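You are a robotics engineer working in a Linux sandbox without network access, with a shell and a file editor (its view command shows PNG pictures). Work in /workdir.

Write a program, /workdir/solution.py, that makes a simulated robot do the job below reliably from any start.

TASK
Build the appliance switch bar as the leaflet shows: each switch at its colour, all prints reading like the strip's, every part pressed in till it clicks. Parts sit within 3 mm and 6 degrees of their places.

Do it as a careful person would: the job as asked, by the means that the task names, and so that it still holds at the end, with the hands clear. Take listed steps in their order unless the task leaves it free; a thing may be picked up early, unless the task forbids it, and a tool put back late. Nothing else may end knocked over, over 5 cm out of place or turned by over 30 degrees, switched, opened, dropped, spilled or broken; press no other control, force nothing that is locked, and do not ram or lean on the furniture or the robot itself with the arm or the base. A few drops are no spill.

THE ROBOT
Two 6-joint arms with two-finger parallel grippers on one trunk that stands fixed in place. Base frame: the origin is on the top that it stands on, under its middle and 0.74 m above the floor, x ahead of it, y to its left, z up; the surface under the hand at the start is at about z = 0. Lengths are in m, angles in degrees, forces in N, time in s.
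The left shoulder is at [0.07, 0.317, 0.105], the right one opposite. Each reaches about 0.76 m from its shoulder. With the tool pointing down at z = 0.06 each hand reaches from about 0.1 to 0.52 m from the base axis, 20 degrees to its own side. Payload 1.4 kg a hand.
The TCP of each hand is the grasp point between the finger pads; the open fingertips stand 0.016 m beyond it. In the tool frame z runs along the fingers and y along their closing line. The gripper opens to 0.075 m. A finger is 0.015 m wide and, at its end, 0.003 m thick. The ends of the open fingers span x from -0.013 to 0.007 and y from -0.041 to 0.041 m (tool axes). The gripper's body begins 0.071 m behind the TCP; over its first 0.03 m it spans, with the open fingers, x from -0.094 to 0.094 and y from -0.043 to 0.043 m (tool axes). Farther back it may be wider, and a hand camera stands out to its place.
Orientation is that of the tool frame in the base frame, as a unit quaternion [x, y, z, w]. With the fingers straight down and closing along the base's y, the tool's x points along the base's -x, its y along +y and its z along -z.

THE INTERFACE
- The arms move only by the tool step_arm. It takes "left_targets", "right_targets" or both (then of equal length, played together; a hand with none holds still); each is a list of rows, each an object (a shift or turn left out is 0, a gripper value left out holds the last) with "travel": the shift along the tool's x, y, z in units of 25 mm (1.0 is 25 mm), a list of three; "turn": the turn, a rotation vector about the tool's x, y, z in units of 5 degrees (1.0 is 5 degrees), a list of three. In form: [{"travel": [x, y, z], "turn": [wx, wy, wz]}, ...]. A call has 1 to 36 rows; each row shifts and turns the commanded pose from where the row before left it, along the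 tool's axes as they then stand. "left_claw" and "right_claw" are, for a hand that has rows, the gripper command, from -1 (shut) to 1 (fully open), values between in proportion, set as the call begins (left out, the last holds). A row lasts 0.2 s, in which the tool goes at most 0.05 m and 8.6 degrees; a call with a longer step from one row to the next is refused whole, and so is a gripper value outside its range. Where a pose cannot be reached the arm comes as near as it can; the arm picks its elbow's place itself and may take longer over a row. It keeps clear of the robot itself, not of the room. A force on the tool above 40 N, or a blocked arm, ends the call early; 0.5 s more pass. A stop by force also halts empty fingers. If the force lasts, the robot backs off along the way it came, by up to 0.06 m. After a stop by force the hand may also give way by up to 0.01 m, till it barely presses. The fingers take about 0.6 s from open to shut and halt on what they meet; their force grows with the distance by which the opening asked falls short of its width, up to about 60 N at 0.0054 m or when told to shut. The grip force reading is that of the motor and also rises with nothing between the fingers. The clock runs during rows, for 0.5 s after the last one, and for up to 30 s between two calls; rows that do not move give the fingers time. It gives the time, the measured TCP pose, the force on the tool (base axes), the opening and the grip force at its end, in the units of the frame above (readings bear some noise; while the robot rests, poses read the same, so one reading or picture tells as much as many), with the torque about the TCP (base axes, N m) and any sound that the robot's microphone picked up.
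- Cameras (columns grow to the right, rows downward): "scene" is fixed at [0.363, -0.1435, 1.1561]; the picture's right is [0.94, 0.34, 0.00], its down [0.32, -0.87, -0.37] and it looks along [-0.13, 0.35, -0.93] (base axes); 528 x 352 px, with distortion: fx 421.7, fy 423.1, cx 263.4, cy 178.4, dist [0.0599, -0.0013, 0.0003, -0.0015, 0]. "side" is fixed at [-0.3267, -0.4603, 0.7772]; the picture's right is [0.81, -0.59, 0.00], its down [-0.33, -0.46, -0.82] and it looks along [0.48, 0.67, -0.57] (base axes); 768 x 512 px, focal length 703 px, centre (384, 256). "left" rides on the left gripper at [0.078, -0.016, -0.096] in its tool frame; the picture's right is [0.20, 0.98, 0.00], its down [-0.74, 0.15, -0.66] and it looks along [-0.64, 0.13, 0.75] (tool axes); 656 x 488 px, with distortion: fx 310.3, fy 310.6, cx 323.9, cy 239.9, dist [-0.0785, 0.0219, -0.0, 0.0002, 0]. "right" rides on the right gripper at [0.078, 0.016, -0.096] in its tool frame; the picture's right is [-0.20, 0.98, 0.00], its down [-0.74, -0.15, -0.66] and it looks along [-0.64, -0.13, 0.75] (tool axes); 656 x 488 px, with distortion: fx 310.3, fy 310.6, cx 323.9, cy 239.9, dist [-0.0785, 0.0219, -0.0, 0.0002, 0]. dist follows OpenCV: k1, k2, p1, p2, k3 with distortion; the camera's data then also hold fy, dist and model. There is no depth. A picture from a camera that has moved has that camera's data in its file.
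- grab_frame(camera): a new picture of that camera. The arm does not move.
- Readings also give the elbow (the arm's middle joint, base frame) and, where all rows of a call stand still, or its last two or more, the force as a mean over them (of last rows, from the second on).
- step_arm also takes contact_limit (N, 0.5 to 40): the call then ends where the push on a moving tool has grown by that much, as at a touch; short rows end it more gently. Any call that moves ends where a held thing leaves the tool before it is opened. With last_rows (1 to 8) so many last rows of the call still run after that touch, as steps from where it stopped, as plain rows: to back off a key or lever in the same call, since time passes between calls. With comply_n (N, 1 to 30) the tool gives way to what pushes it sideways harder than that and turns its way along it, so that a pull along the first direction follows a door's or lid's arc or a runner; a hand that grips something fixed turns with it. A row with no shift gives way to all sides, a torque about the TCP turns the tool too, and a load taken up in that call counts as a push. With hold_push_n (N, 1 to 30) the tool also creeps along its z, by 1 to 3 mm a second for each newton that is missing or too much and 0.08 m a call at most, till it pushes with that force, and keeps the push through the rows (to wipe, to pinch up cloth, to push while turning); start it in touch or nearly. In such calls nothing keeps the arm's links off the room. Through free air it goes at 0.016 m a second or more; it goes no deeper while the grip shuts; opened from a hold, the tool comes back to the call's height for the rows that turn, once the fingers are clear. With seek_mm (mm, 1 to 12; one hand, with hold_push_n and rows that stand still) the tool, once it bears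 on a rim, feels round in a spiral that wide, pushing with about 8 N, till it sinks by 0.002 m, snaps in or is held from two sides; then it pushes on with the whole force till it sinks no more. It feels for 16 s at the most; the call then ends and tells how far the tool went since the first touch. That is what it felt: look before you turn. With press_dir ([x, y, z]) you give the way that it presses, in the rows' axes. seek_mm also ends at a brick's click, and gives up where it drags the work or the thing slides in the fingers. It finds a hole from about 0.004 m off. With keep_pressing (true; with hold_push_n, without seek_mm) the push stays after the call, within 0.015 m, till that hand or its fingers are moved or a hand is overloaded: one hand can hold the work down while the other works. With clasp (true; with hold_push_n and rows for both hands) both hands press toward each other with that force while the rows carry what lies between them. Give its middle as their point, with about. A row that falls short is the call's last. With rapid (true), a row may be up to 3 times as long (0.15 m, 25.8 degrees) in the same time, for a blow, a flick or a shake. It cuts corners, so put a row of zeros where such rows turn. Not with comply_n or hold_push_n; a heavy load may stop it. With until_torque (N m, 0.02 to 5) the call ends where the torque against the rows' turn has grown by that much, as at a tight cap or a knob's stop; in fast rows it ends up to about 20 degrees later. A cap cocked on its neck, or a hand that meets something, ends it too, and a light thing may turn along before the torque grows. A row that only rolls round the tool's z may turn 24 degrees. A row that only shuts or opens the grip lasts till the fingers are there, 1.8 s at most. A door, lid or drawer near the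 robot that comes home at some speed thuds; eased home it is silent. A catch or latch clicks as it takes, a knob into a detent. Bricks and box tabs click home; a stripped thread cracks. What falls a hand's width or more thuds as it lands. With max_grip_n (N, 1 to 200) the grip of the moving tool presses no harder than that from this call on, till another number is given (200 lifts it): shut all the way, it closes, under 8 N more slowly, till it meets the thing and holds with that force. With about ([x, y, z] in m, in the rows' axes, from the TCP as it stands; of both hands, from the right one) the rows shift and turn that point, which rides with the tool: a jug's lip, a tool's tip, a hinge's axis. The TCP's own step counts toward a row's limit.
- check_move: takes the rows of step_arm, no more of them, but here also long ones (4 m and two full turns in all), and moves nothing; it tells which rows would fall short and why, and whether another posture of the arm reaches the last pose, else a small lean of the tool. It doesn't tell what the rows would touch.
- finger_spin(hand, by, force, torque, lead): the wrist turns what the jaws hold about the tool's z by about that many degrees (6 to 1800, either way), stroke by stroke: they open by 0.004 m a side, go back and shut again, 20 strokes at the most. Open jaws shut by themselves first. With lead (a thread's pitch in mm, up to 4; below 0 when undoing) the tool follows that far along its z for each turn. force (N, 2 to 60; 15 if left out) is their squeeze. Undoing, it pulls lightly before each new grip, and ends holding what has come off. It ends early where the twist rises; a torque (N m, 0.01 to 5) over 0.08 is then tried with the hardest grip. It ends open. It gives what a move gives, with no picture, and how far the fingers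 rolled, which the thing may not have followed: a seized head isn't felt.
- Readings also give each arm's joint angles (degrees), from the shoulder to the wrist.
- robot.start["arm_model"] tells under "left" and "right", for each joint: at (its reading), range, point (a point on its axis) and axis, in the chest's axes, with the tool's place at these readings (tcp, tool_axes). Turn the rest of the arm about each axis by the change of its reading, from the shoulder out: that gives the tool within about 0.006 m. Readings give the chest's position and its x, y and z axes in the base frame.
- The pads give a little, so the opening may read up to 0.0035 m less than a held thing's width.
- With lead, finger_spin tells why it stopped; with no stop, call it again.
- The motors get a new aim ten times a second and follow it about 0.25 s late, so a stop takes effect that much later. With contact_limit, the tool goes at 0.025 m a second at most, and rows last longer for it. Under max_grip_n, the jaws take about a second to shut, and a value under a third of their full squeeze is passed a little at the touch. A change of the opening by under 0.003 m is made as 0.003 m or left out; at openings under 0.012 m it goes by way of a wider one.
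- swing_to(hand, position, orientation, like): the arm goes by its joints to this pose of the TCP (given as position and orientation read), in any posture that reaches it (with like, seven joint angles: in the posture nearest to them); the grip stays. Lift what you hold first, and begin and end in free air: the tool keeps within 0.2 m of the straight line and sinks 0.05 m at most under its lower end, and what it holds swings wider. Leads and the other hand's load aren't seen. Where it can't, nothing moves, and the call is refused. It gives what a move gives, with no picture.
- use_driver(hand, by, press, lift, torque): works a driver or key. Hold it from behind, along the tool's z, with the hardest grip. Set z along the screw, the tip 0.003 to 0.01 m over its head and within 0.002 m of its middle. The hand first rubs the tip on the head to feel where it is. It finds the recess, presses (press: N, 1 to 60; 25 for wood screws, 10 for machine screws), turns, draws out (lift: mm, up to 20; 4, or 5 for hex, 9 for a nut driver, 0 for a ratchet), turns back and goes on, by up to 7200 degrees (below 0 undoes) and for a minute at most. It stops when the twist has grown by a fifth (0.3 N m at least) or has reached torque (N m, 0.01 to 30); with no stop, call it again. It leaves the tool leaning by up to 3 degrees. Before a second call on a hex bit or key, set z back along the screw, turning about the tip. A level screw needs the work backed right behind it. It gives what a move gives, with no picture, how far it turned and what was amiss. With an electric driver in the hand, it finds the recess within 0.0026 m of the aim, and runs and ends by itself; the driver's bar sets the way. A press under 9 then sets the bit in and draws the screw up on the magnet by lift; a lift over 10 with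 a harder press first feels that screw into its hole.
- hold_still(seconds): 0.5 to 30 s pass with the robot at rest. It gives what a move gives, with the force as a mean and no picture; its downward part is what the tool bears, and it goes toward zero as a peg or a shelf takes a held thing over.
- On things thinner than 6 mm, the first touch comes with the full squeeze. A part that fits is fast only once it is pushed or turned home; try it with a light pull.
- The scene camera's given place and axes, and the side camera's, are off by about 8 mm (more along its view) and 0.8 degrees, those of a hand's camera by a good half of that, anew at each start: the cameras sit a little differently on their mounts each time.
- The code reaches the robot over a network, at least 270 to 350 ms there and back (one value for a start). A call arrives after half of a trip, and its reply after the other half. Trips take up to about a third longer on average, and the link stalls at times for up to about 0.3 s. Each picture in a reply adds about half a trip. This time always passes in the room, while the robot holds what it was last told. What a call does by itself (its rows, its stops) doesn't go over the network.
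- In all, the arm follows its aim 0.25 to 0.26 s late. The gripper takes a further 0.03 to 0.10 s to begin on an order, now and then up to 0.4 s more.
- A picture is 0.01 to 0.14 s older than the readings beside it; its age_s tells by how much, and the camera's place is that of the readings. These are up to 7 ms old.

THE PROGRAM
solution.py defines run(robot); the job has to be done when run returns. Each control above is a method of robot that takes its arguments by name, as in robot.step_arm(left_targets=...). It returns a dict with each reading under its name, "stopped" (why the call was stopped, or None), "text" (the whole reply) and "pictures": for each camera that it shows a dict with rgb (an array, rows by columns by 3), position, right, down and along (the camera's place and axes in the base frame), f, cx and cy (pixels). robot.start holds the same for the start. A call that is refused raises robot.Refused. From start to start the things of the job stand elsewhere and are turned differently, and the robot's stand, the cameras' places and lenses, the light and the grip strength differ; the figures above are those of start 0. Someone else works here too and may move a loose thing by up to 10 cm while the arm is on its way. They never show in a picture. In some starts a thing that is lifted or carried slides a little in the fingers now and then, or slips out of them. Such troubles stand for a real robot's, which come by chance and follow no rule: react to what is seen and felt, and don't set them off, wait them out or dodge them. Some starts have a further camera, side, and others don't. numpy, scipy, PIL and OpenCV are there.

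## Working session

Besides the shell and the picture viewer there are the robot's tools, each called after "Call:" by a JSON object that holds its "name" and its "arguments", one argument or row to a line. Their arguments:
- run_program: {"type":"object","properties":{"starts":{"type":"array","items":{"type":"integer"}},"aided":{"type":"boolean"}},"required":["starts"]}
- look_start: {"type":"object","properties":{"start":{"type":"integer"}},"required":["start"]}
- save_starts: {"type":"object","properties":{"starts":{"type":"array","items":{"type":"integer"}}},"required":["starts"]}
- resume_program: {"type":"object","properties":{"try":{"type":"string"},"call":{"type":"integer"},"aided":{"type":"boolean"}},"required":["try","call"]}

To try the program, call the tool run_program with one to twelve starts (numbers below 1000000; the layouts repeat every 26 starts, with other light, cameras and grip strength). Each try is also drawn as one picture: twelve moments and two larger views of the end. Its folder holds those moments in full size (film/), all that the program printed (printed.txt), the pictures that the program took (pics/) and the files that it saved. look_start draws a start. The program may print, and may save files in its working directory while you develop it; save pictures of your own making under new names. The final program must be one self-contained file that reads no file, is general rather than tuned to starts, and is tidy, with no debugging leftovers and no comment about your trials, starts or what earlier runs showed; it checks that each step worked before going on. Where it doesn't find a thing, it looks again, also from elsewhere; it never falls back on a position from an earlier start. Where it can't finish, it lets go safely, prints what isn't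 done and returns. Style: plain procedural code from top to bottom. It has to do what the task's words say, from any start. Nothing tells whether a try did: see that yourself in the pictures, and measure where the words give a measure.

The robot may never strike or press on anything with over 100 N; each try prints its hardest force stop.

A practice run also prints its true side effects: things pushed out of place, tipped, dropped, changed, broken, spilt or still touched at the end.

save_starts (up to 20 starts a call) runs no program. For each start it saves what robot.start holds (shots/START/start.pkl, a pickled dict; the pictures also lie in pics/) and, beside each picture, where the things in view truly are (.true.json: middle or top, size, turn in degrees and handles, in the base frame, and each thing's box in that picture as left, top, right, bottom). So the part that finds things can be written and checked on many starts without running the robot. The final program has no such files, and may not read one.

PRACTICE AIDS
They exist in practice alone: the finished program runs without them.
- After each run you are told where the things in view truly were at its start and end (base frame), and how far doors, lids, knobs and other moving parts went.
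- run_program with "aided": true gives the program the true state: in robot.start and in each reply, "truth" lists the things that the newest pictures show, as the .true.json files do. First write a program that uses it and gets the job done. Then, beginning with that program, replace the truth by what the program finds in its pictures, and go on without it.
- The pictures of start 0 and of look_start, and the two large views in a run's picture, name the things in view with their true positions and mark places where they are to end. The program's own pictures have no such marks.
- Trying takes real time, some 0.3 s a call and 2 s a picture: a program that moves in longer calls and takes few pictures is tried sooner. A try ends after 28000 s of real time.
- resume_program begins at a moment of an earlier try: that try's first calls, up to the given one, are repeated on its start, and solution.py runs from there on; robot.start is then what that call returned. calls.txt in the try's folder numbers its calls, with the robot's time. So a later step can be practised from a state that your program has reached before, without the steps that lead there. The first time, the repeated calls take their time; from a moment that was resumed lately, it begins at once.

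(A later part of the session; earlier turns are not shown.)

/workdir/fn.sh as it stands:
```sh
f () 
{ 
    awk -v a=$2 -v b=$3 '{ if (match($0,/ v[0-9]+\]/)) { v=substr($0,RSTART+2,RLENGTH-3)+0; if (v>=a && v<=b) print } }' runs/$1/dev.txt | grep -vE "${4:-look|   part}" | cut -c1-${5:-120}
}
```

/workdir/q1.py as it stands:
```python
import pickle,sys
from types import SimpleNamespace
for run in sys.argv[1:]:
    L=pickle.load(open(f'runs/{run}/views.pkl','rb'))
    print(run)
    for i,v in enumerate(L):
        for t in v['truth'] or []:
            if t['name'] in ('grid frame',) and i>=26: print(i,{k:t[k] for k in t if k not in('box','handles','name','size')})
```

```bash
cd /workdir; . ./fn.sh; python sm.py 044; f 044_start96 25 200 "look|   part|  push|line|hold|arrive|grip|enter" 150
```

```text
044_start100 .b GRO .GRO 
   DROP-gri ...GRI? pressx3@45 !did not click@48 ..GRI  real time 301 cpu 36 mem 236 
044_start88 .GRO .GRO 
   DROP-gri ..GRI? pressx3@37 !did not click@40 ..!fingers did not get ro@45 .GRI? pressx3@51 !did not click@54 ..GRI  real time 405 cpu 47 mem 224 
044_start96 .GRO .GRO 
   DROP-gri ...GRI? pressx3@35 !did not click@38 .!is not seen in fingersx37@41  real time 545 cpu 107 mem 226 
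044_start97 .!fingers did not get ro@14 .GRO .b GRO 
   DROP-gri ....GRI? pressx3@53 !did not click@56 ..GRI? pressx3@65 !did not click@68 .!fingers did not get ro@69 .!fingers did not get ro@70 .!fingers did not get ro@71 .!fingers did not get ro@72 .!fingers did not get ro@73 ..!fingers did not get ro@75 .seek@80 b GRI  real time 479 cpu 61 mem 220 
[104 210s v25] PLACE grid [-260. -180.    0.] [0. 0. 1.] False 0
[108 220s v26]   down [-0.7  0.7  1.3] [0.5, 2.1, 3.6]
[110 225s v26] PICK grid at [-260.6 -179.4    1.3] left cost 14 from [0.  0.7 0.7] x [-0.   0.7 -0.7]
[114 233s v27]   refit True 0.98 grid [ 0.1  0.8 -0.4 -0.2  0.2 -0.1]
[118 240s v28] PLACE grid [-346.5 -115.9   27. ] [0. 1. 0.] False 0
[121 248s v29]   TRUTH grid frame 89 -75.0
[123 254s v29]   down [-0.9 -1.2  3.5] [-0.7, -0.7, 1.0]
[129 266s v29] PUSH OVER left [-353.   -94.9   45.6] [ 10.8 -40.6  -0. ]
[138 290s v30]   TRUTH grid frame 180 -75.0
[138 290s v30] PICK grid at [-339.  -150.5    1.3] left cost 5.0 from [-0. -0.  1.] x [1. 0. 0.]
[142 302s v31]   TRUTH grid frame 180 -75.0
[142 302s v31]   refit True 0.90 grid [ 0.7  1.  -0.4  0.4  0.2 -0.2]
[146 312s v32]   TRUTH grid frame 180 -75.0
[146 312s v32] PLACE grid [ 0.   0.  48.5] [0. 0. 1.] True 0
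[149 317s v33]   TRUTH grid frame 180 -90.0
[153 324s v34]   TRUTH grid frame 180 -90.0
[159 338s v34]   FITTED grid 2 of 3
[162 343s v35]   TRUTH grid frame 180 -90.0
[162 343s v35]   SEATED grid 2 0.97 [ 0.5  0.3  0.1  0.1  0.1 -0.1]
[162 343s v35] PRESS grid 0
[166 346s v36]   TRUTH grid frame 180 -90.0
[180 379s v36] PRESS grid 70
[195 416s v37] PRESS grid -70
[198 423s v38]   TRUTH grid frame 180 -90.0
[209 451s v38] TROUBLE the part did not click
[210 452s v38] PICK grid at [ 0.6  0.1 48.1] left cost 14 from [-0.  -0.7  0.7] x [-0.  -0.7 -0.7]
[214 461s v39]   refit True 0.96 grid [ 0.3 -0.9  0.5 -0.6  0.2  0. ]
[221 473s v40]   TRUTH grid frame 180 -90.0
[221 473s v40] PLACE grid [-290.6 -262.7   27. ] [ 0. -1.  0.] False 0
[224 480s v41]   TRUTH grid frame 95 -111.0
[224 480s v41] TROUBLE the part is not seen in the fingers
[226 486s v41] PLACE grid [-290.6 -262.7   27. ] [ 0. -1.  0.] False 0
[229 490s v42]   TRUTH grid frame 94 -112.0
[229 490s v42] TROUBLE the part is not seen in the fingers
[232 496s v42] PLACE grid [-290.6 -262.7   27. ] [ 0. -1.  0.] False 0
[235 501s v43]   TRUTH grid frame 94 -112.0
[235 501s v43] TROUBLE the part is not seen in the fingers
[237 506s v43] PLACE grid [-290.6 -262.7   27. ] [ 0. -1.  0.] False 0
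[240 510s v44]   TRUTH grid frame 94 -112.0
[240 510s v44] TROUBLE the part is not seen in the fingers
[242 516s v44] PLACE grid [-290.6 -262.7   27. ] [ 0. -1.  0.] False 0
[245 520s v45]   TRUTH grid frame 94 -112.0
[245 520s v45] TROUBLE the part is not seen in the fingers
[247 526s v45] PLACE grid [-290.6 -262.7   27. ] [ 0. -1.  0.] False 0
[250 530s v46]   TRUTH grid frame 94 -112.0
[250 530s v46] TROUBLE the part is not seen in the fingers
[253 536s v46] PLACE grid [-290.6 -262.7   27. ] [ 0. -1.  0.] False 0
[256 541s v47]   TRUTH grid frame 94 -112.0
[256 541s v47] TROUBLE the part is not seen in the fingers
[258 546s v47] PLACE grid [-290.6 -262.7   27. ] [ 0. -1.  0.] False 0
[261 550s v48]   TRUTH grid frame 94 -112.0
[261 550s v48] TROUBLE the part is not seen in the fingers
[263 556s v48] PLACE grid [-290.6 -262.7   27. ] [ 0. -1.  0.] False 0
[266 560s v49]   TRUTH grid frame 94 -112.0
[266 560s v49] TROUBLE the part is not seen in the fingers
[268 566s v49] PLACE grid [-290.6 -262.7   27. ] [ 0. -1.  0.] False 0
[271 570s v50]   TRUTH grid frame 94 -113.0
[271 570s v50] TROUBLE the part is not seen in the fingers
[273 575s v50] PLACE grid [-290.6 -262.7   27. ] [ 0. -1.  0.] False 0
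[276 580s v51]   TRUTH grid frame 94 -113.0
[276 580s v51] TROUBLE the part is not seen in the fingers
[278 585s v51] PLACE grid [-290.6 -262.7   27. ] [ 0. -1.  0.] False 0
[281 590s v52]   TRUTH grid frame 94 -113.0
[281 590s v52] TROUBLE the part is not seen in the fingers
[284 596s v52] PLACE grid [-290.6 -262.7   27. ] [ 0. -1.  0.] False 0
[287 601s v53]   TRUTH grid frame 94 -113.0
[287 601s v53] TROUBLE the part is not seen in the fingers
[289 606s v53] PLACE grid [-290.6 -262.7   27. ] [ 0. -1.  0.] False 0
[292 610s v54]   TRUTH grid frame 94 -113.0
[292 610s v54] TROUBLE the part is not seen in the fingers
[294 616s v54] PLACE grid [-290.6 -262.7   27. ] [ 0. -1.  0.] False 0
[297 620s v55]   TRUTH grid frame 94 -113.0
[297 620s v55] TROUBLE the part is not seen in the fingers
[300 627s v55] PLACE grid [-290.6 -262.7   27. ] [ 0. -1.  0.] False 0
[303 631s v56]   TRUTH grid frame 94 -113.0
[303 631s v56] TROUBLE the part is not seen in the fingers
[305 636s v56] PLACE grid [-290.6 -262.7   27. ] [ 0. -1.  0.] False 0
[308 641s v57]   TRUTH grid frame 94 -113.0
[308 641s v57] TROUBLE the part is not seen in the fingers
[310 646s v57] PLACE grid [-290.6 -262.7   27. ] [ 0. -1.  0.] False 0
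[313 651s v58]   TRUTH grid frame 94 -113.0
[313 651s v58] TROUBLE the part is not seen in the fingers
[315 656s v58] PLACE grid [-290.6 -262.7   27. ] [ 0. -1.  0.] False 0
[318 660s v59]   TRUTH grid frame 94 -113.0
[318 660s v59] TROUBLE the part is not seen in the fingers
[320 666s v59] PLACE grid [-290.6 -262.7   27. ] [ 0. -1.  0.] False 0
[323 670s v60]   TRUTH grid frame 94 -113.0
[323 670s v60] TROUBLE the part is not seen in the fingers
[325 675s v60] PLACE grid [-290.6 -262.7   27. ] [ 0. -1.  0.] False 0
[328 680s v61]   TRUTH grid frame 94 -114.0
[328 680s v61] TROUBLE the part is not seen in the fingers
[331 686s v61] PLACE grid [-290.6 -262.7   27. ] [ 0. -1.  0.] False 0
[334 691s v62]   TRUTH grid frame 94 -114.0
[334 691s v62] TROUBLE the part is not seen in the fingers
[336 696s v62] PLACE grid [-290.6 -262.7   27. ] [ 0. -1.  0.] False 0
[339 701s v63]   TRUTH grid frame 94 -114.0
[339 701s v63] TROUBLE the part is not seen in the fingers
[342 707s v63] PLACE grid [-290.6 -262.7   27. ] [ 0. -1.  0.] False 0
[345 712s v64]   TRUTH grid frame 94 -114.0
[345 712s v64] TROUBLE the part is not seen in the fingers
[347 717s v64] PLACE grid [-290.6 -262.7   27. ] [ 0. -1.  0.] False 0
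[350 721s v65]   TRUTH grid frame 94 -114.0
[350 721s v65] TROUBLE the part is not seen in the fingers
[352 727s v65] PLACE grid [-290.6 -262.7   27. ] [ 0. -1.  0.] False 0
[355 731s v66]   TRUTH grid frame 94 -114.0
[355 731s v66] TROUBLE the part is not seen in the fingers
[357 737s v66] PLACE grid [-290.6 -262.7   27. ] [ 0. -1.  0.] False 0
[360 741s v67]   TRUTH grid frame 94 -114.0
[360 741s v67] TROUBLE the part is not seen in the fingers
[362 747s v67] PLACE grid [-290.6 -262.7   27. ] [ 0. -1.  0.] False 0
[365 752s v68]   TRUTH grid frame 94 -114.0
[365 752s v68] TROUBLE the part is not seen in the fingers
[367 757s v68] PLACE grid [-290.6 -262.7   27. ] [ 0. -1.  0.] False 0
[370 761s v69]   TRUTH grid frame 94 -114.0
[370 761s v69] TROUBLE the part is not seen in the fingers
[373 768s v69] PLACE grid [-290.6 -262.7   27. ] [ 0. -1.  0.] False 0
[376 772s v70]   TRUTH grid frame 94 -114.0
[376 772s v70] TROUBLE the part is not seen in the fingers
[378 778s v70] PLACE grid [-290.6 -262.7   27. ] [ 0. -1.  0.] False 0
[381 782s v71]   TRUTH grid frame 94 -114.0
[381 782s v71] TROUBLE the part is not seen in the fingers
[384 789s v71] PLACE grid [-290.6 -262.7   27. ] [ 0. -1.  0.] False 0
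[387 794s v72]   TRUTH grid frame 94 -114.0
[387 794s v72] TROUBLE the part is not seen in the fingers
[389 799s v72] PLACE grid [-290.6 -262.7   27. ] [ 0. -1.  0.] False 0
[392 804s v73]   TRUTH grid frame 94 -114.0
[392 804s v73] TROUBLE the part is not seen in the fingers
[394 809s v73] PLACE grid [-290.6 -262.7   27. ] [ 0. -1.  0.] False 0
[397 814s v74]   TRUTH grid frame 94 -114.0
[397 814s v74] TROUBLE the part is not seen in the fingers
[399 819s v74] PLACE grid [-290.6 -262.7   27. ] [ 0. -1.  0.] False 0
[402 824s v75]   TRUTH grid frame 94 -114.0
[402 824s v75] TROUBLE the part is not seen in the fingers
[405 830s v75] PLACE grid [-290.6 -262.7   27. ] [ 0. -1.  0.] False 0
[408 834s v76]   TRUTH grid frame 94 -114.0
[408 834s v76] TROUBLE the part is not seen in the fingers
[410 840s v76] PLACE grid [-290.6 -262.7   27. ] [ 0. -1.  0.] False 0
[413 844s v77]   TRUTH grid frame 94 -114.0
[413 844s v77] TROUBLE the part is not seen in the fingers
[418 856s v78]   TRUTH grid frame 177 -90.0
[419 860s v78]   down [ 0.  -1.1  0.4] [-0.6, 1.2, 1.5]
[424 871s v78] real time 545 cpu 107 mem 226
```

```bash
cd /workdir; . ./fn.sh; f 044_start97 56 76 "look|   part|  push|line|hold|enter|PRESS" 190 | grep -v TRUTH; f 044_start88 40 47 "look|   part|  push|line|hold|enter|PRESS" 190 | grep -v TRUTH; grep TRUTH runs/044_start97/dev.txt | awk '{print $3,$7,$8}' | tr '\n' ';'
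```

```text
[274 537s v56] TROUBLE the part did not click
[275 538s v56] PICK grid at [-0.7 -0.6 48.7] left cost 14 from [-0.  -0.7  0.7] x [-0.  -0.7 -0.7]
[279 546s v57]   refit True 0.94 grid [ 0.8 -0.5 -1.3 -0.8 -0.4 -0. ]
[280 550s v57]   arrive [ 1.7 -0.3  0.6] dq [-0.2  0.2 -0.5  0.9  0.1  0. ] q [ 42. -28. 145.  29.  28.  39.] gap [4.8] [-0.8, 0.5, -0.4]
[283 554s v57]   grip [0.4 0.6 0. ] w 25.8 of 27.099999999999994 50.1
[285 556s v58] PLACE grid [ 342.2 -204.9   27. ] [ 0. -1.  0.] False 0
[289 567s v59]   down [-0.7 -0.9  2. ] [0.4, 0.7, 0.2]
[292 574s v59] PUSH OVER left [ 343.2 -226.9   43.6] [-3.6 41.8  0. ]
[300 593s v60] PICK grid at [ 363.8 -166.7    2.2] left cost 12.0 from [-0. -0.  1.] x [-1.  0. -0.]
[304 601s v61]   refit True 0.84 grid [ 0.3 -1.6  0.   0.1 -0.  -0.1]
[306 606s v61]   arrive [-0.  -0.5  0.7] dq [-0.1  0.  -0.2  0.3 -0.1  0.1] q [-77.  35.  82.  64.   2.  13.] gap [5.] [0.0, 0.9, 0.2]
[307 608s v61]   grip [-0.   0.1  0.6] w 9.1 of 9.6 49.6
[309 610s v62] PLACE grid [ 0.   0.  48.5] [0. 0. 1.] True 0
[322 636s v64]   FITTED grid 2 of 3
[325 641s v65]   SEATED grid 2 0.88 [ 0.1  0.2 -0.1 -0.2 -0.  -0.1]
[372 751s v68] TROUBLE the part did not click
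[373 752s v68] PICK grid at [-0.4  0.1 48.3] left cost 14 from [-0.  -0.7  0.7] x [-0.  -0.7 -0.7]
[377 760s v69]   refit True 0.86 grid [ 1.2 -1.2 -0.3 -0.8 -0.2  0. ]
[378 765s v69]   arrive [-0.6  3.   6.7] dq [-0.3 -0.7 -0.7  0.1  0.1 -0. ] q [ 42. -29. 145.  29.  28.  39.] gap [9.] [-1.5, -0.1, 2.0]
[378 765s v69] TROUBLE the fingers did not get round the part
[380 769s v69] PICK grid at [ 0.9 -1.1 48. ] left cost 14 from [-0.  -0.7  0.7] x [-0.  -0.7 -0.7]
[383 773s v70]   refit True 0.78 grid [-1.4  0.2  0.1 -0.1 -0.1 -1.8]
[384 777s v70]   arrive [-1.3  2.9  6.6] dq [-0.3 -0.6 -0.8  0.2 -0.2 -0.4] q [ 42. -27. 144.  29.  29.  40.] gap [8.9] [-1.1, 0.4, 2.1]
[384 777s v70] TROUBLE the fingers did not get round the part
[386 782s v70] PICK grid at [-0.5 -0.9 48.1] left cost 14 from [-0.  -0.7  0.7] x [-0.  -0.7 -0.7]
[389 786s v71]   refit True 0.88 grid [-1.6 -2.4 -0.1  0.1  0.1 -2.7]
[390 791s v71]   arrive [-1.1  2.3  6.3] dq [-0.3 -0.9 -0.5 -0.  -0.2 -0.5] q [ 43. -25. 143.  29.  31.  43.] gap [9.] [-0.2, 0.5, 2.9]
[393 795s v71] TROUBLE the fingers did not get round the part
[395 800s v71] PICK grid at [-2.2 -3.3 48. ] left cost 14 from [-0.  -0.7  0.7] x [-0.  -0.7 -0.7]
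[398 804s v72]   refit True 0.86 grid [-0.5 -3.   0.2 -0.  -0.1 -2.4]
[400 810s v72]   arrive [-4.1  4.   5.4] dq [ 0.3 -0.2 -0.4 -0.9  0.5  0.5] q [ 44. -23. 142.  30.  33.  47.] gap [7.2] [0.3, -0.6, 1.9]
[400 810s v72] TROUBLE the fingers did not get round the part
[402 814s v72] PICK grid at [-2.9 -6.2 48.2] left cost 14 from [-0.  -0.7  0.7] x [-0.  -0.7 -0.7]
[405 818s v73]   refit True 0.84 grid [-1.6 -5.3 -0.3  0.1  0.1 -3.6]
[406 823s v73]   arrive [-2.6  4.2  5.2] dq [ 0.  -0.3 -0.4 -0.8  0.5  0.1] q [ 44. -21. 140.  32.  35.  51.] gap [7.] [0.4, -0.5, 0.8]
[406 823s v73] TROUBLE the fingers did not get round the part
[408 828s v73] PICK grid at [ -5.1 -11.3  48. ] left cost 14 from [-0.  -0.7  0.7] x [-0.  -0.7 -0.7]
[411 832s v74]   refit True 0.82 grid [ -2.8 -11.   -0.    0.   -0.   -6.1]
[411 832s v74] PICK grid at [ -9.8 -21.6  48. ] left cost 14 from [-0.  -0.7  0.7] x [-0.  -0.7 -0.7]
[414 837s v75]   refit True 0.88 grid [ 0.2  0.3  0.3  0.  -0.1 -0.1]
[415 842s v75]   arrive [-2.6  5.1  4.1] dq [-0.1 -0.4  0.  -1.6  0.4 -0.2] q [ 46. -17. 137.  35.  39.  59.] gap [5.7] [-0.6, -1.1, 0.7]
[415 842s v75] TROUBLE the fingers did not get round the part
[421 851s v76] PICK grid at [-34.8 -16.5  48.4] left cost 0.0 from [ 0.2 -0.   1. ] x [ 1.   0.  -0.2]
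[220 417s v40] TROUBLE the part did not click
[221 418s v40] PICK grid at [-0.7  0.4 48.3] left cost 14 from [-0.  -0.7  0.7] x [-0.  -0.7 -0.7]
[225 426s v41]   refit True 0.96 grid [ 2.  -0.9 -0.6 -1.3 -0.1 -0. ]
[226 431s v41]   arrive [ 0.7 -2.1  1.2] dq [ 0.3  0.  -0.6  1.5  0.3  0.5] q [ 42. -26. 145.  30.  28.  32.] gap [4.5] [0.3, 1.1, 0.8]
[229 435s v41]   grip [-0.7  0.6 -0.7] w 25.7 of 27.099999999999994 54.0
[231 437s v42] PLACE grid [ 346.5 -204.1   27. ] [ 0. -1.  0.] False 0
[235 449s v43]   down [-0.6 -0.2  0.9] [0.6, 0.3, -0.8]
[238 456s v43] PUSH OVER left [ 351.3 -224.7   42.6] [-10.8  40.6   0. ]
[246 475s v44] PICK grid at [ 344.6 -205.1    1.2] left cost 12.0 from [-0. -0.  1.] x [-1.  0. -0.]
[250 483s v45]   refit True 0.90 grid [-0.1 -1.3  0.4 -0.2  0.1 -0.3]
[251 487s v45]   arrive [-0.8 -0.9  6.2] dq [-0.  -0.7 -0.5  1.1  0.2  0.1] q [-81.  23.  99.  60.   1.   3.] gap [9.8] [0.4, -1.1, 2.0]
[254 491s v45] TROUBLE the fingers did not get round the part
[256 496s v45] PICK grid at [ 344.7 -206.4    1.7] left cost 12.0 from [-0. -0.  1.] x [-1.  0. -0.]
[259 499s v46]   refit True 0.90 grid [-0.2  1.3 -0.1 -0.2  0.   0.4]
[260 504s v46]   arrive [-0.3 -0.8  2.5] dq [-0.  -0.2 -0.3  0.5  0.1 -0. ] q [-81.  23. 100.  60.   1.   3.] gap [6.] [0.0, -1.1, 0.6]
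[263 508s v46]   grip [ 0.2 -0.2  0.4] w 9.2 of 9.6 54.2
[265 510s v47] PLACE grid [ 0.   0.  48.5] [0. 0. 1.] True 0
v44] 89 -95.0;v45] 180 -95.0;v46] 180 -95.0;v47] 180 -95.0;v48] 180 -90.0;v49] 180 -90.0;v50] 180 -90.0;v51] 180 -90.0;v52] 180 -90.0;v53] 180 -90.0;v54] 180 -90.0;v55] 180 -90.0;v57] 180 -90.0;v58] 180 -90.0;v59] 90 -85.0;
```

```bash
cd /workdir; . ./fn.sh; python q1.py 044_start97 | sed -n '30,60p'; f 044_start97 60 81 "look|   part|  push|PRESS|refit|arrive" 190 | grep -v TRUTH
```

```text
54 {'centre': [0.285, 0.31, 0.053], 'yaw': -90.0, 'tilt': 180, 'foot_top_z': [0.048, 0.057]}
55 {'centre': [0.285, 0.31, 0.053], 'yaw': -90.0, 'tilt': 180, 'foot_top_z': [0.048, 0.057]}
57 {'centre': [0.285, 0.31, 0.053], 'yaw': -90.0, 'tilt': 180, 'foot_top_z': [0.048, 0.057]}
58 {'centre': [0.284, 0.309, 0.07], 'yaw': -90.0, 'tilt': 180, 'foot_top_z': [0.064, 0.076]}
59 {'centre': [0.101, -0.028, 0.067], 'yaw': -85.0, 'tilt': 90, 'foot_top_z': [0.039, 0.094]}
60 {'centre': [0.115, -0.028, 0.005], 'yaw': -85.0, 'tilt': 0, 'foot_top_z': [0.0, 0.009]}
61 {'centre': [0.115, -0.028, 0.005], 'yaw': -85.0, 'tilt': 0, 'foot_top_z': [0.0, 0.009]}
62 {'centre': [0.115, -0.028, 0.019], 'yaw': -85.0, 'tilt': 0, 'foot_top_z': [0.014, 0.023]}
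63 {'centre': [0.285, 0.335, 0.098], 'yaw': -90.0, 'tilt': 0, 'foot_top_z': [0.092, 0.103]}
64 {'centre': [0.285, 0.335, 0.062], 'yaw': -90.0, 'tilt': 0, 'foot_top_z': [0.057, 0.066]}
65 {'centre': [0.285, 0.335, 0.053], 'yaw': -90.0, 'tilt': 0, 'foot_top_z': [0.048, 0.057]}
66 {'centre': [0.285, 0.335, 0.053], 'yaw': -90.0, 'tilt': 0, 'foot_top_z': [0.048, 0.057]}
67 {'centre': [0.285, 0.335, 0.053], 'yaw': -90.0, 'tilt': 0, 'foot_top_z': [0.048, 0.057]}
68 {'centre': [0.285, 0.335, 0.053], 'yaw': -90.0, 'tilt': 0, 'foot_top_z': [0.048, 0.057]}
69 {'centre': [0.285, 0.335, 0.053], 'yaw': -90.0, 'tilt': 0, 'foot_top_z': [0.048, 0.057]}
70 {'centre': [0.286, 0.337, 0.053], 'yaw': -92.0, 'tilt': 0, 'foot_top_z': [0.048, 0.057]}
71 {'centre': [0.285, 0.338, 0.053], 'yaw': -95.0, 'tilt': 0, 'foot_top_z': [0.048, 0.057]}
72 {'centre': [0.283, 0.339, 0.053], 'yaw': -97.0, 'tilt': 0, 'foot_top_z': [0.048, 0.057]}
73 {'centre': [0.279, 0.341, 0.053], 'yaw': -101.0, 'tilt': 0, 'foot_top_z': [0.048, 0.057]}
74 {'centre': [0.271, 0.344, 0.053], 'yaw': -107.0, 'tilt': 0, 'foot_top_z': [0.048, 0.057]}
75 {'centre': [0.271, 0.344, 0.053], 'yaw': -107.0, 'tilt': 0, 'foot_top_z': [0.048, 0.057]}
76 {'centre': [0.269, 0.345, 0.053], 'yaw': -109.0, 'tilt': 0, 'foot_top_z': [0.048, 0.057]}
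77 {'centre': [0.269, 0.345, 0.053], 'yaw': -109.0, 'tilt': 0, 'foot_top_z': [0.048, 0.057]}
78 {'centre': [0.268, 0.345, 0.069], 'yaw': -109.0, 'tilt': 0, 'foot_top_z': [0.065, 0.074]}
79 {'centre': [0.284, 0.307, 0.095], 'yaw': -90.0, 'tilt': 0, 'foot_top_z': [0.091, 0.1]}
80 {'centre': [0.285, 0.31, 0.062], 'yaw': -90.0, 'tilt': 1, 'foot_top_z': [0.057, 0.068]}
81 {'centre': [0.285, 0.31, 0.063], 'yaw': -90.0, 'tilt': 1, 'foot_top_z': [0.056, 0.07]}
[300 593s v60] PICK grid at [ 363.8 -166.7    2.2] left cost 12.0 from [-0. -0.  1.] x [-1.  0. -0.]
[307 608s v61]   grip [-0.   0.1  0.6] w 9.1 of 9.6 49.6
[309 610s v62]   hold 0.89 0.89 n 224 w 9.1 [-0.1  0.3  0.1 -0.2 -0.1 -0.2]
[309 610s v62] PLACE grid [ 0.   0.  48.5] [0. 0. 1.] True 0
[312 615s v63]   hold 0.92 0.92 n 225 w 9.1 [-0.1 -0.   0.1 -0.1  0.3 -0. ]
[312 615s v63]   line [1.2, 0.1, 35.1, 0.2, 0.4, 0.1] True
[315 620s v64]   hold 0.92 0.93 n 225 w 9.1 [ 0.   0.  -0.1  0.  -0.1 -0. ]
[315 620s v64]   line [0.4, -0.2, -1.0, 0.0, -0.1, 0.0] True
[316 623s v64]    enter -1 reached 0.0 [-0.  -0.2] [-0.4, -0.3, -0.4]
[322 636s v64]   FITTED grid 2 of 3
[325 641s v65]   SEATED grid 2 0.88 [ 0.1  0.2 -0.1 -0.2 -0.  -0.1]
[372 751s v68] TROUBLE the part did not click
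[373 752s v68] PICK grid at [-0.4  0.1 48.3] left cost 14 from [-0.  -0.7  0.7] x [-0.  -0.7 -0.7]
[378 765s v69] TROUBLE the fingers did not get round the part
[380 769s v69] PICK grid at [ 0.9 -1.1 48. ] left cost 14 from [-0.  -0.7  0.7] x [-0.  -0.7 -0.7]
[384 777s v70] TROUBLE the fingers did not get round the part
[386 782s v70] PICK grid at [-0.5 -0.9 48.1] left cost 14 from [-0.  -0.7  0.7] x [-0.  -0.7 -0.7]
[393 795s v71] TROUBLE the fingers did not get round the part
[395 800s v71] PICK grid at [-2.2 -3.3 48. ] left cost 14 from [-0.  -0.7  0.7] x [-0.  -0.7 -0.7]
[400 810s v72] TROUBLE the fingers did not get round the part
[402 814s v72] PICK grid at [-2.9 -6.2 48.2] left cost 14 from [-0.  -0.7  0.7] x [-0.  -0.7 -0.7]
[406 823s v73] TROUBLE the fingers did not get round the part
[408 828s v73] PICK grid at [ -5.1 -11.3  48. ] left cost 14 from [-0.  -0.7  0.7] x [-0.  -0.7 -0.7]
[411 832s v74] PICK grid at [ -9.8 -21.6  48. ] left cost 14 from [-0.  -0.7  0.7] x [-0.  -0.7 -0.7]
[415 842s v75] TROUBLE the fingers did not get round the part
[421 851s v76] PICK grid at [-34.8 -16.5  48.4] left cost 0.0 from [ 0.2 -0.   1. ] x [ 1.   0.  -0.2]
[428 869s v77]   grip [-0.1 -0.6 -0.2] w 53.2 of 54.0 49.7
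[430 871s v78]   hold 0.89 0.89 n 368 w 53.2 [-0.2  0.   0.1  0.2  0.1  0.1]
[430 871s v78] PLACE grid [ 0.   0.  48.5] [0. 0. 1.] True 0
[433 874s v79]   hold 0.84 0.85 n 369 w 53.2 [-0.1  0.1  0.  -0.  -0.  -0.3]
[433 874s v79]   line [3.6, -1.2, 33.1, -0.4, -0.1, -0.4] True
[437 881s v80]   hold 0.91 0.91 n 368 w 53.2 [-0.  0. -0.  0.  0. -0.]
[437 881s v80]   line [-0.1, 0.2, 0.1, 0.6, -0.5, -0.1] True
[438 884s v80]    enter -1 reached 8.4 [-0.6  2.8] [0.5, -0.7, 6.6]
[439 884s v80]   REPLY step_arm stopped in row 2 (left hand): it sank and bears again, or is held from two sides; the commanded pose is now the measured one | ['the left tool went since the 
[439 898s v80]    SEEK reached 3.6 [ 0.3 -0.5] [0.9, -0.7, 1.7]
[439 898s v80]    BLOCKED
[442 901s v81]   hold 0.90 0.90 n 368 w 53.2 [-0.  -0.   0.1 -0.  -0.3 -0.1]
[442 901s v81]   line [0.4, 0.2, 1.1, 1.0, -0.9, -0.0] True
[443 904s v81]    enter -1 reached 2.8 [0.1 0.5] [-0.1, -0.4, 2.9]
[446 908s v81]   REPLY step_arm None | ['heard: snap'] ['heard', 'truth']
[447 912s v81]   FITTED grid 3 of 3
[452 922s v81] real time 479 cpu 61 mem 220
```

```bash
cd /workdir; sed -n 290,545p src/3_vision.py
```

```text
    return faces([*view.screens, *BAR.solids, *LEAFLETS, *(solid for solids in others for solid in solids)])


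def is_bench(colours):
    """The bench is a pale green."""
    red, green, blue = np.moveaxis(np.log(colours + 6), -1, 0)
    greenness = green - (red + blue) / 2
    return (greenness > 0.075) & (greenness < 0.5) & (red - green < 0.04)


def is_grey(colours):
    return (colours[..., 0] < 1.3 * colours[..., 2] + 2) & ~is_bench(colours)


def looks_right(view, kind, pose, screens):
    """Whether the picture has the part's colour where it would be: a frame is grey, a grommet black, a module white."""
    if kind in FRAMES:
        points = carry(pose, RAILS)
    elif kind == "grommet":
        points = carry(pose, circle(0, 0, CAP / 2, 9))
    else:
        solids = carry(pose, SHAPES[kind].solids)
        quads = sides(solids[:2])[faces(solids[:2])[..., 2].T > 0.6]
        rims = np.concatenate([quads, (quads + np.roll(quads, 1, 1)) / 2], 1)
        points = (0.86 * rims + 0.14 * rims.mean(1, keepdims=True)).reshape(-1, 3)
        screens = np.concatenate([screens, faces(solids)], 1)
    points = points[in_frame(view, project(view, points), 2) & ~hidden(screens, points, view.camera[:3, 3])]
    everything = view.rgb[::8, ::8].reshape(-1, 3)
    if len(points) < 3 or not is_bench(everything).any():
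        return False
    colours = colours_at(view, project(view, points))[:, 0]
    if kind in FRAMES:
        return is_grey(colours).mean() > 0.45
    brightness = np.percentile(colours.mean(1), 65) / np.median(everything[is_bench(everything)].mean(1))
    return brightness < 0.8 if kind == "grommet" else brightness > 0.88 and is_bench(colours).mean() < 0.6


def fixtures(kind, form="solids"):
    """The planes of what a part of this kind could lie on or against."""
    parts = [part for part in job.parts if part.fitted or part.kind in FRAMES and part.kind != kind]
    solids = [solid for part in parts for solid in carry(part.pose, getattr(SHAPES[part.kind], form))]
    return faces([*BAR.solids, *RACK, *LEAFLETS, *solids])


def on_support(kind, points):
    """The points, brought to the height of the bench or the level surface above it."""
    planes, points = fixtures(kind, "hull"), np.multiply(points, (1.0, 1.0, 0.0))
    levels = (BOX_TOP + GRID_THICK, FLOOR, 18, 12, 6)
    points[:, 2] = np.select([distance(planes, points + (0, 0, z - 2)) < 0 for z in levels], levels)
    return points


def at_rest(part):
    """The part's pose, set down on what is under it, if it is close to a way of resting there."""
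    up = part.pose[2, :3]
    for rest in RESTS[part.kind]:
        ups = (rest @ turn("z", np.arange(0, 360, 3 if part.kind == "grommet" else 180)))[:, 2, :3]
        for height in rest[2, 3] + np.r_[0, on_support(part.kind, [part.pose[:3, 3]])[:, 2]]:
            if (ups @ up).max() > 0.99 and abs(part.pose[2, 3] - height) < 4:
                pose = part.pose @ twist(np.r_[0, 0, 0, np.degrees(np.cross(ups[(ups @ up).argmax()], up))])
                return raised(pose, height - pose[2, 3])
    return None


def least_score(kind):
    """The share of its edges that a part must show; a black one shows few."""
    return 0.44 if kind == "grommet" else 0.53


def new_part(kind, pose, score):
    return Record(kind=kind, pose=pose, score=score, fitted=False, evidence=0, failures=0, misses=0,
                  upside_down=False)


def could_lie(kind, pose, planes, leeway):
    """Whether the part would neither float nor be sunk into something."""
    points = carry(pose, SHAPES[kind].points)
    return -leeway < min(distance(planes, points).min(), points[:, 2].min()) < leeway + 4


def match(view, kind, places, turns, screens, doubt, tried, blur):
    """The fits that pass for a part at one of the places, turned in one of the ways."""
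    shape, planes, guesses = SHAPES[kind], fixtures(kind), []
    places = places[np.argsort(norm(places - places.mean(0), axis=1))]
    for turned in turns:
        poses = shift(*places.T) @ turned
        scores = rate(view, shape, poses, blur, most=70)
        guesses.append((scores.max(), poses[scores.argmax()].copy()))
    guesses.sort(key=lambda guess: -guess[0])
    results = [fit(view, shape, pose, shift(*pose[:3, 3]), np.hypot(doubt, view.doubt), screens, tries=int(blur > 5))
               for _, pose in guesses[:tried]]
    return [new_part(kind, result.pose, result.score) for result in results
            if result.score > least_score(kind) and result.count > (80 if blur > 5 else 30)
            and could_lie(kind, result.pose, planes, 2.8 + view.doubt[2])
            and looks_right(view, kind, result.pose, screens)]


def search_resting(view, kind, place, screens):
    """Fits of a module or grommet that rests on something level about this place."""
    places, found = on_support(kind, lattice(np.arange(-18, 19, 3), np.arange(-18, 19, 3), [0]) + place), []
    blur = 3 if norm(view.camera[:3, 3] - places[0]) > 230 else 5
    for rest in RESTS[kind]:
        angles = np.arange(0, 360 if abs(rest[2, 2]) < 0.9 else 180 if kind == "module" else 1, 10)
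        turns = turn("z", angles) @ shift(*-carry(rest, (0, 0, -5 * (kind == "module")))[:2], 0) @ rest
        found += match(view, kind, places, turns, screens, (4, 4, 1, 1, 1, 8), 5 if rest is ON_SIDE else 2, blur)
    highest = 8 if kind == "grommet" else 26
    return [part for part in found if part.score > 0.6 or at_rest(part) is not None and part.pose[2, 3] < highest]


def search_fallen(view, kind, screens, around=None):
    """Fits of a module or grommet that lies on or against whatever stands on the bench, a module in any pose."""
    eye, bench = view.camera[:3, 3], is_bench(view.rgb)
    brightness = view.rgb.mean(2) / np.median(view.rgb.mean(2)[bench]) if bench.any() else bench
    alike = ~bench & (view.rgb[..., 0] < 1.2 * view.rgb[..., 1])
    alike &= brightness < 0.8 if kind == "grommet" else brightness > 0.35
    places = lattice(np.arange(*BENCH[:2], 4), np.arange(*BENCH[2:], 4), (13, 31, 70, 84))
    places = places[norm(places - eye, axis=1) < 300 if around is None else norm(places - around, axis=1) < 32]
    places = places[in_plain_sight(view, places)]
    x, y = project(view, places).astype(int).T
    places = places[cv2.blur(alike.astype(np.float32), (25, 25))[y, x] > 0.35]
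    gap = np.minimum(distance(fixtures(kind), places), places[:, 2])
    places = places[(gap > 4) & (gap < 20) & ~hidden(screens, places, eye, -3)]
    spins = Rotation.from_quat(job.random.normal(size=(1200, 4))).as_rotvec()
    turns, found = twist(np.degrees(np.c_[0 * spins, spins])) @ shift(0, 0, 5), []
    while len(places) > 5:
        near = norm(places - places[0], axis=1) < (60 if kind in MODULES else 32)
        if kind in MODULES:
            found += match(view, kind, places[near], turns, screens, (4, 4, 6, 8, 8, 8), 16, 9)
        else:
            found += search_resting(view, kind, places[near].mean(0), screens)
        places = places[~near]
    return [part for part in found if part.score > least_score(kind) + 0.18]


def refit(view, part, share=0.65):
    """Looks for the part close to where it was. Gives True, False, or None if that place is out of sight."""
    shape, screens = SHAPES[part.kind], screens_for(view, part)
    whole = (~hidden(shape.planes, shape.points, (inv(part.pose) @ view.camera)[:3, 3])).sum()
    if len(visible_edges(view, shape, part.pose, screens)[0]) < whole * (0.3 if part.kind in FRAMES else share):
        return None
    pose, doubt = at_rest(part), (2.5, 2.5, 1, 1, 1, 4)
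    if pose is None:
        pose, doubt = part.pose, doubt if part.kind in FRAMES and part.pose[2, 2] > 0.999 else (3, 3, 3, 4, 4, 4)
    result = fit(view, shape, pose, shift(*pose[:3, 3]), np.hypot(doubt, view.doubt), screens, 0.68, 2)
    if result.score < least_score(part.kind) or not looks_right(view, part.kind, result.pose, screens):
        return False
    part.pose, part.score = result.pose, result.score
    if part.kind in MODULES:
        read_module(view, part, screens)
    return True


def reconsider(view, part, score):
    """Whether another pose at its place suits the part better.
    A grommet looks much alike in all its poses, and next to a fixture a module may lean."""
    screens, place = screens_for(view, part), part.pose[:3, 3]
    rivals = search_resting(view, "grommet", place, screens) if part.kind == "grommet" else []
    if part.kind in MODULES and distance(fixtures(part.kind), carry(part.pose, SHAPES[part.kind].points)).min() < 8:
        rivals += search_fallen(view, part.kind, screens, place)
    best = best_of(rival for rival in rivals if rival.score > score + 0.07 and is_new(rival, part))
    if best is not None:
        dbg('  RECONSIDERED', '%.2f -> %.2f' % (score, best.score), part.pose[2, :3], best.pose[2, :3], best.pose[:3, 3] - place)
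        part.pose, part.score, part.evidence = best.pose, best.score, min(part.evidence, LEGIBLE - 1)
    return best is not None


def in_plain_sight(view, points):
    rays = view.camera[:3, 3] - points
    ranges = norm(rays, axis=1)
    return (in_frame(view, project(view, points), 22) & (ranges < 400) & (rays[:, 2] > 0.55 * ranges)
            & ~hidden(faces(view.screens), points, view.camera[:3, 3], 7))


def forget(part):
    job.parts = [other for other in job.parts if other is not part]


def is_new(part, but=None):
    place = part.pose[:3, 3]
    others = [other for other in job.parts if other.kind not in FRAMES and other is not but]
    return is_over_bench(place, 8) and all(norm(place - other.pose[:3, 3]) > 18 for other in others)


def adopt(view, found):
    """Adds the best of some fits to the list of parts, and gives it."""
    part = best_of(filter(is_new, found))
    if part is not None:
        if part.kind in MODULES:
            read_module(view, part, screens_for(view))
        job.parts.append(part)
    return part


def is_edge_on(view, poses):
    rays = view.camera[:3, 3] - poses[..., :3, 3]
    return (rays * poses[..., :3, 2]).sum(-1) < 0.4 * norm(rays, axis=-1)


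def search_frame(view, kind):
    """The grid or the plate, wherever it lies or leans in this view, or None."""
    shape, screens, planes = SHAPES[kind], screens_for(view), fixtures(kind)
    levels = (0, 10, 20, 30, 40, 50, 60, 70)
    places = lattice(np.arange(*BENCH[:2], 8), np.arange(*BENCH[2:], 5), levels)
    places = places[in_frame(view, project(view, places), 0) & (norm(places - view.camera[:3, 3], axis=1) < 380)]
    places = places[np.argsort(norm(project(view, places) - view.size / 2, axis=1))]
    gaps, found = np.minimum(distance(planes, places + (0, 0, 2)), places[:, 2]), []
    for roll in (0, -12, 12, -24, 24, -40, 40, -60, 60, -80, 80) if len(places) > 500 else ():
        guesses = []
        for angle in range(-90, 90, 3):
            poses = shift(*places[(gaps > -1) & (gaps < 25 + abs(roll) / 4)].T) @ turn("z", angle) @ turn("x", roll)
            scores = rate(view, shape, poses, 9, most=60) - is_edge_on(view, poses)
            best = np.argsort(-scores)[:500]
            scores[best] += is_grey(colours_at(view, project(view, RAILS, poses[best]))).mean(1) / 2
            likely = [k for k in np.argsort(-scores)[:40:2] if could_lie(kind, poses[k], planes, 9)]
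            guesses += zip(scores[likely[:3]], poses[likely[:3]])
        guesses.sort(key=lambda guess: -guess[0])
        results = [fit(view, shape, pose, pose, (8, 6, 8, 10, 5, 3), screens, 0.8, 1) for _, pose in guesses[:12]]
        found += [new_part(kind, result.pose, result.score) for result in results if result.count > 90
                  and result.score > 0.75 and could_lie(kind, result.pose, planes, 3.5 + view.doubt[2])
                  and looks_right(view, kind, result.pose, screens) and not is_edge_on(view, result.pose)]
        if found and best_of(found).score > 0.85:
            break
    return best_of(found)


def notice(view, but=None):
    """Brings the list of loose parts up to date with what this view shows."""
    for part in [part for part in job.parts if not part.fitted and part is not view.hand.held and part is not but]:
        if in_plain_sight(view, part.pose[None, :3, 3])[0] and refit(view, part) is False and part.kind not in FRAMES:
            forget(part)
    for kind in set(FRAMES) - {part.kind for part in job.parts}:
        job.parts += filter(None, [search_frame(view, kind)])
    pixels = lattice(np.arange(3, view.size[0], 4), np.arange(3, view.size[1], 4))
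    pixels = pixels[~is_bench(colours_at(view, pixels)[:, 0])]
    rays = np.c_[pixels, np.ones(len(pixels))] @ (view.camera[:3, :3] @ inv(view.lens)).T
    eye = view.camera[:3, 3]
    rays = rays[rays[:, 2] < -0.5 * norm(rays, axis=1)]
    points = eye + rays * (12 - eye[2]) / rays[:, 2:]
    points = points[is_over_bench(points) & (norm(points - eye, axis=1) < 420)]
    held = [carry(part.pose, solid) for part in job.parts if part is view.hand.held for solid in SHAPES[part.kind].hull]
    known = faces([*view.screens, *held, *surroundings(view.hand)])
    on_bench = eye + (points - eye) * (eye[2] - 1) / (eye[2] - 12)
    points = points[~hidden(known, on_bench, eye, 3)]
    for _ in range(8):
        if len(points) < 8:
            break
        areas = (4 * norm(points - eye, axis=1) / view.lens[0, 0]) ** 2
        near = norm(points[::3, None] - points, axis=2) < 20
        if (near @ areas).max() < 130:
            break
        place = points[near[(near @ areas).argmax()]].mean(0)
        fits = [search_resting(view, kind, place, screens_for(view)) for kind in ("module", "grommet")]
        part = adopt(view, sum(fits, []))
        if part is not None:
            points = points[~hidden(faces(carry(part.pose, SHAPES[part.kind].hull)), points, eye, 4)]
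        points = points[norm(points - place, axis=1) > 22]
```

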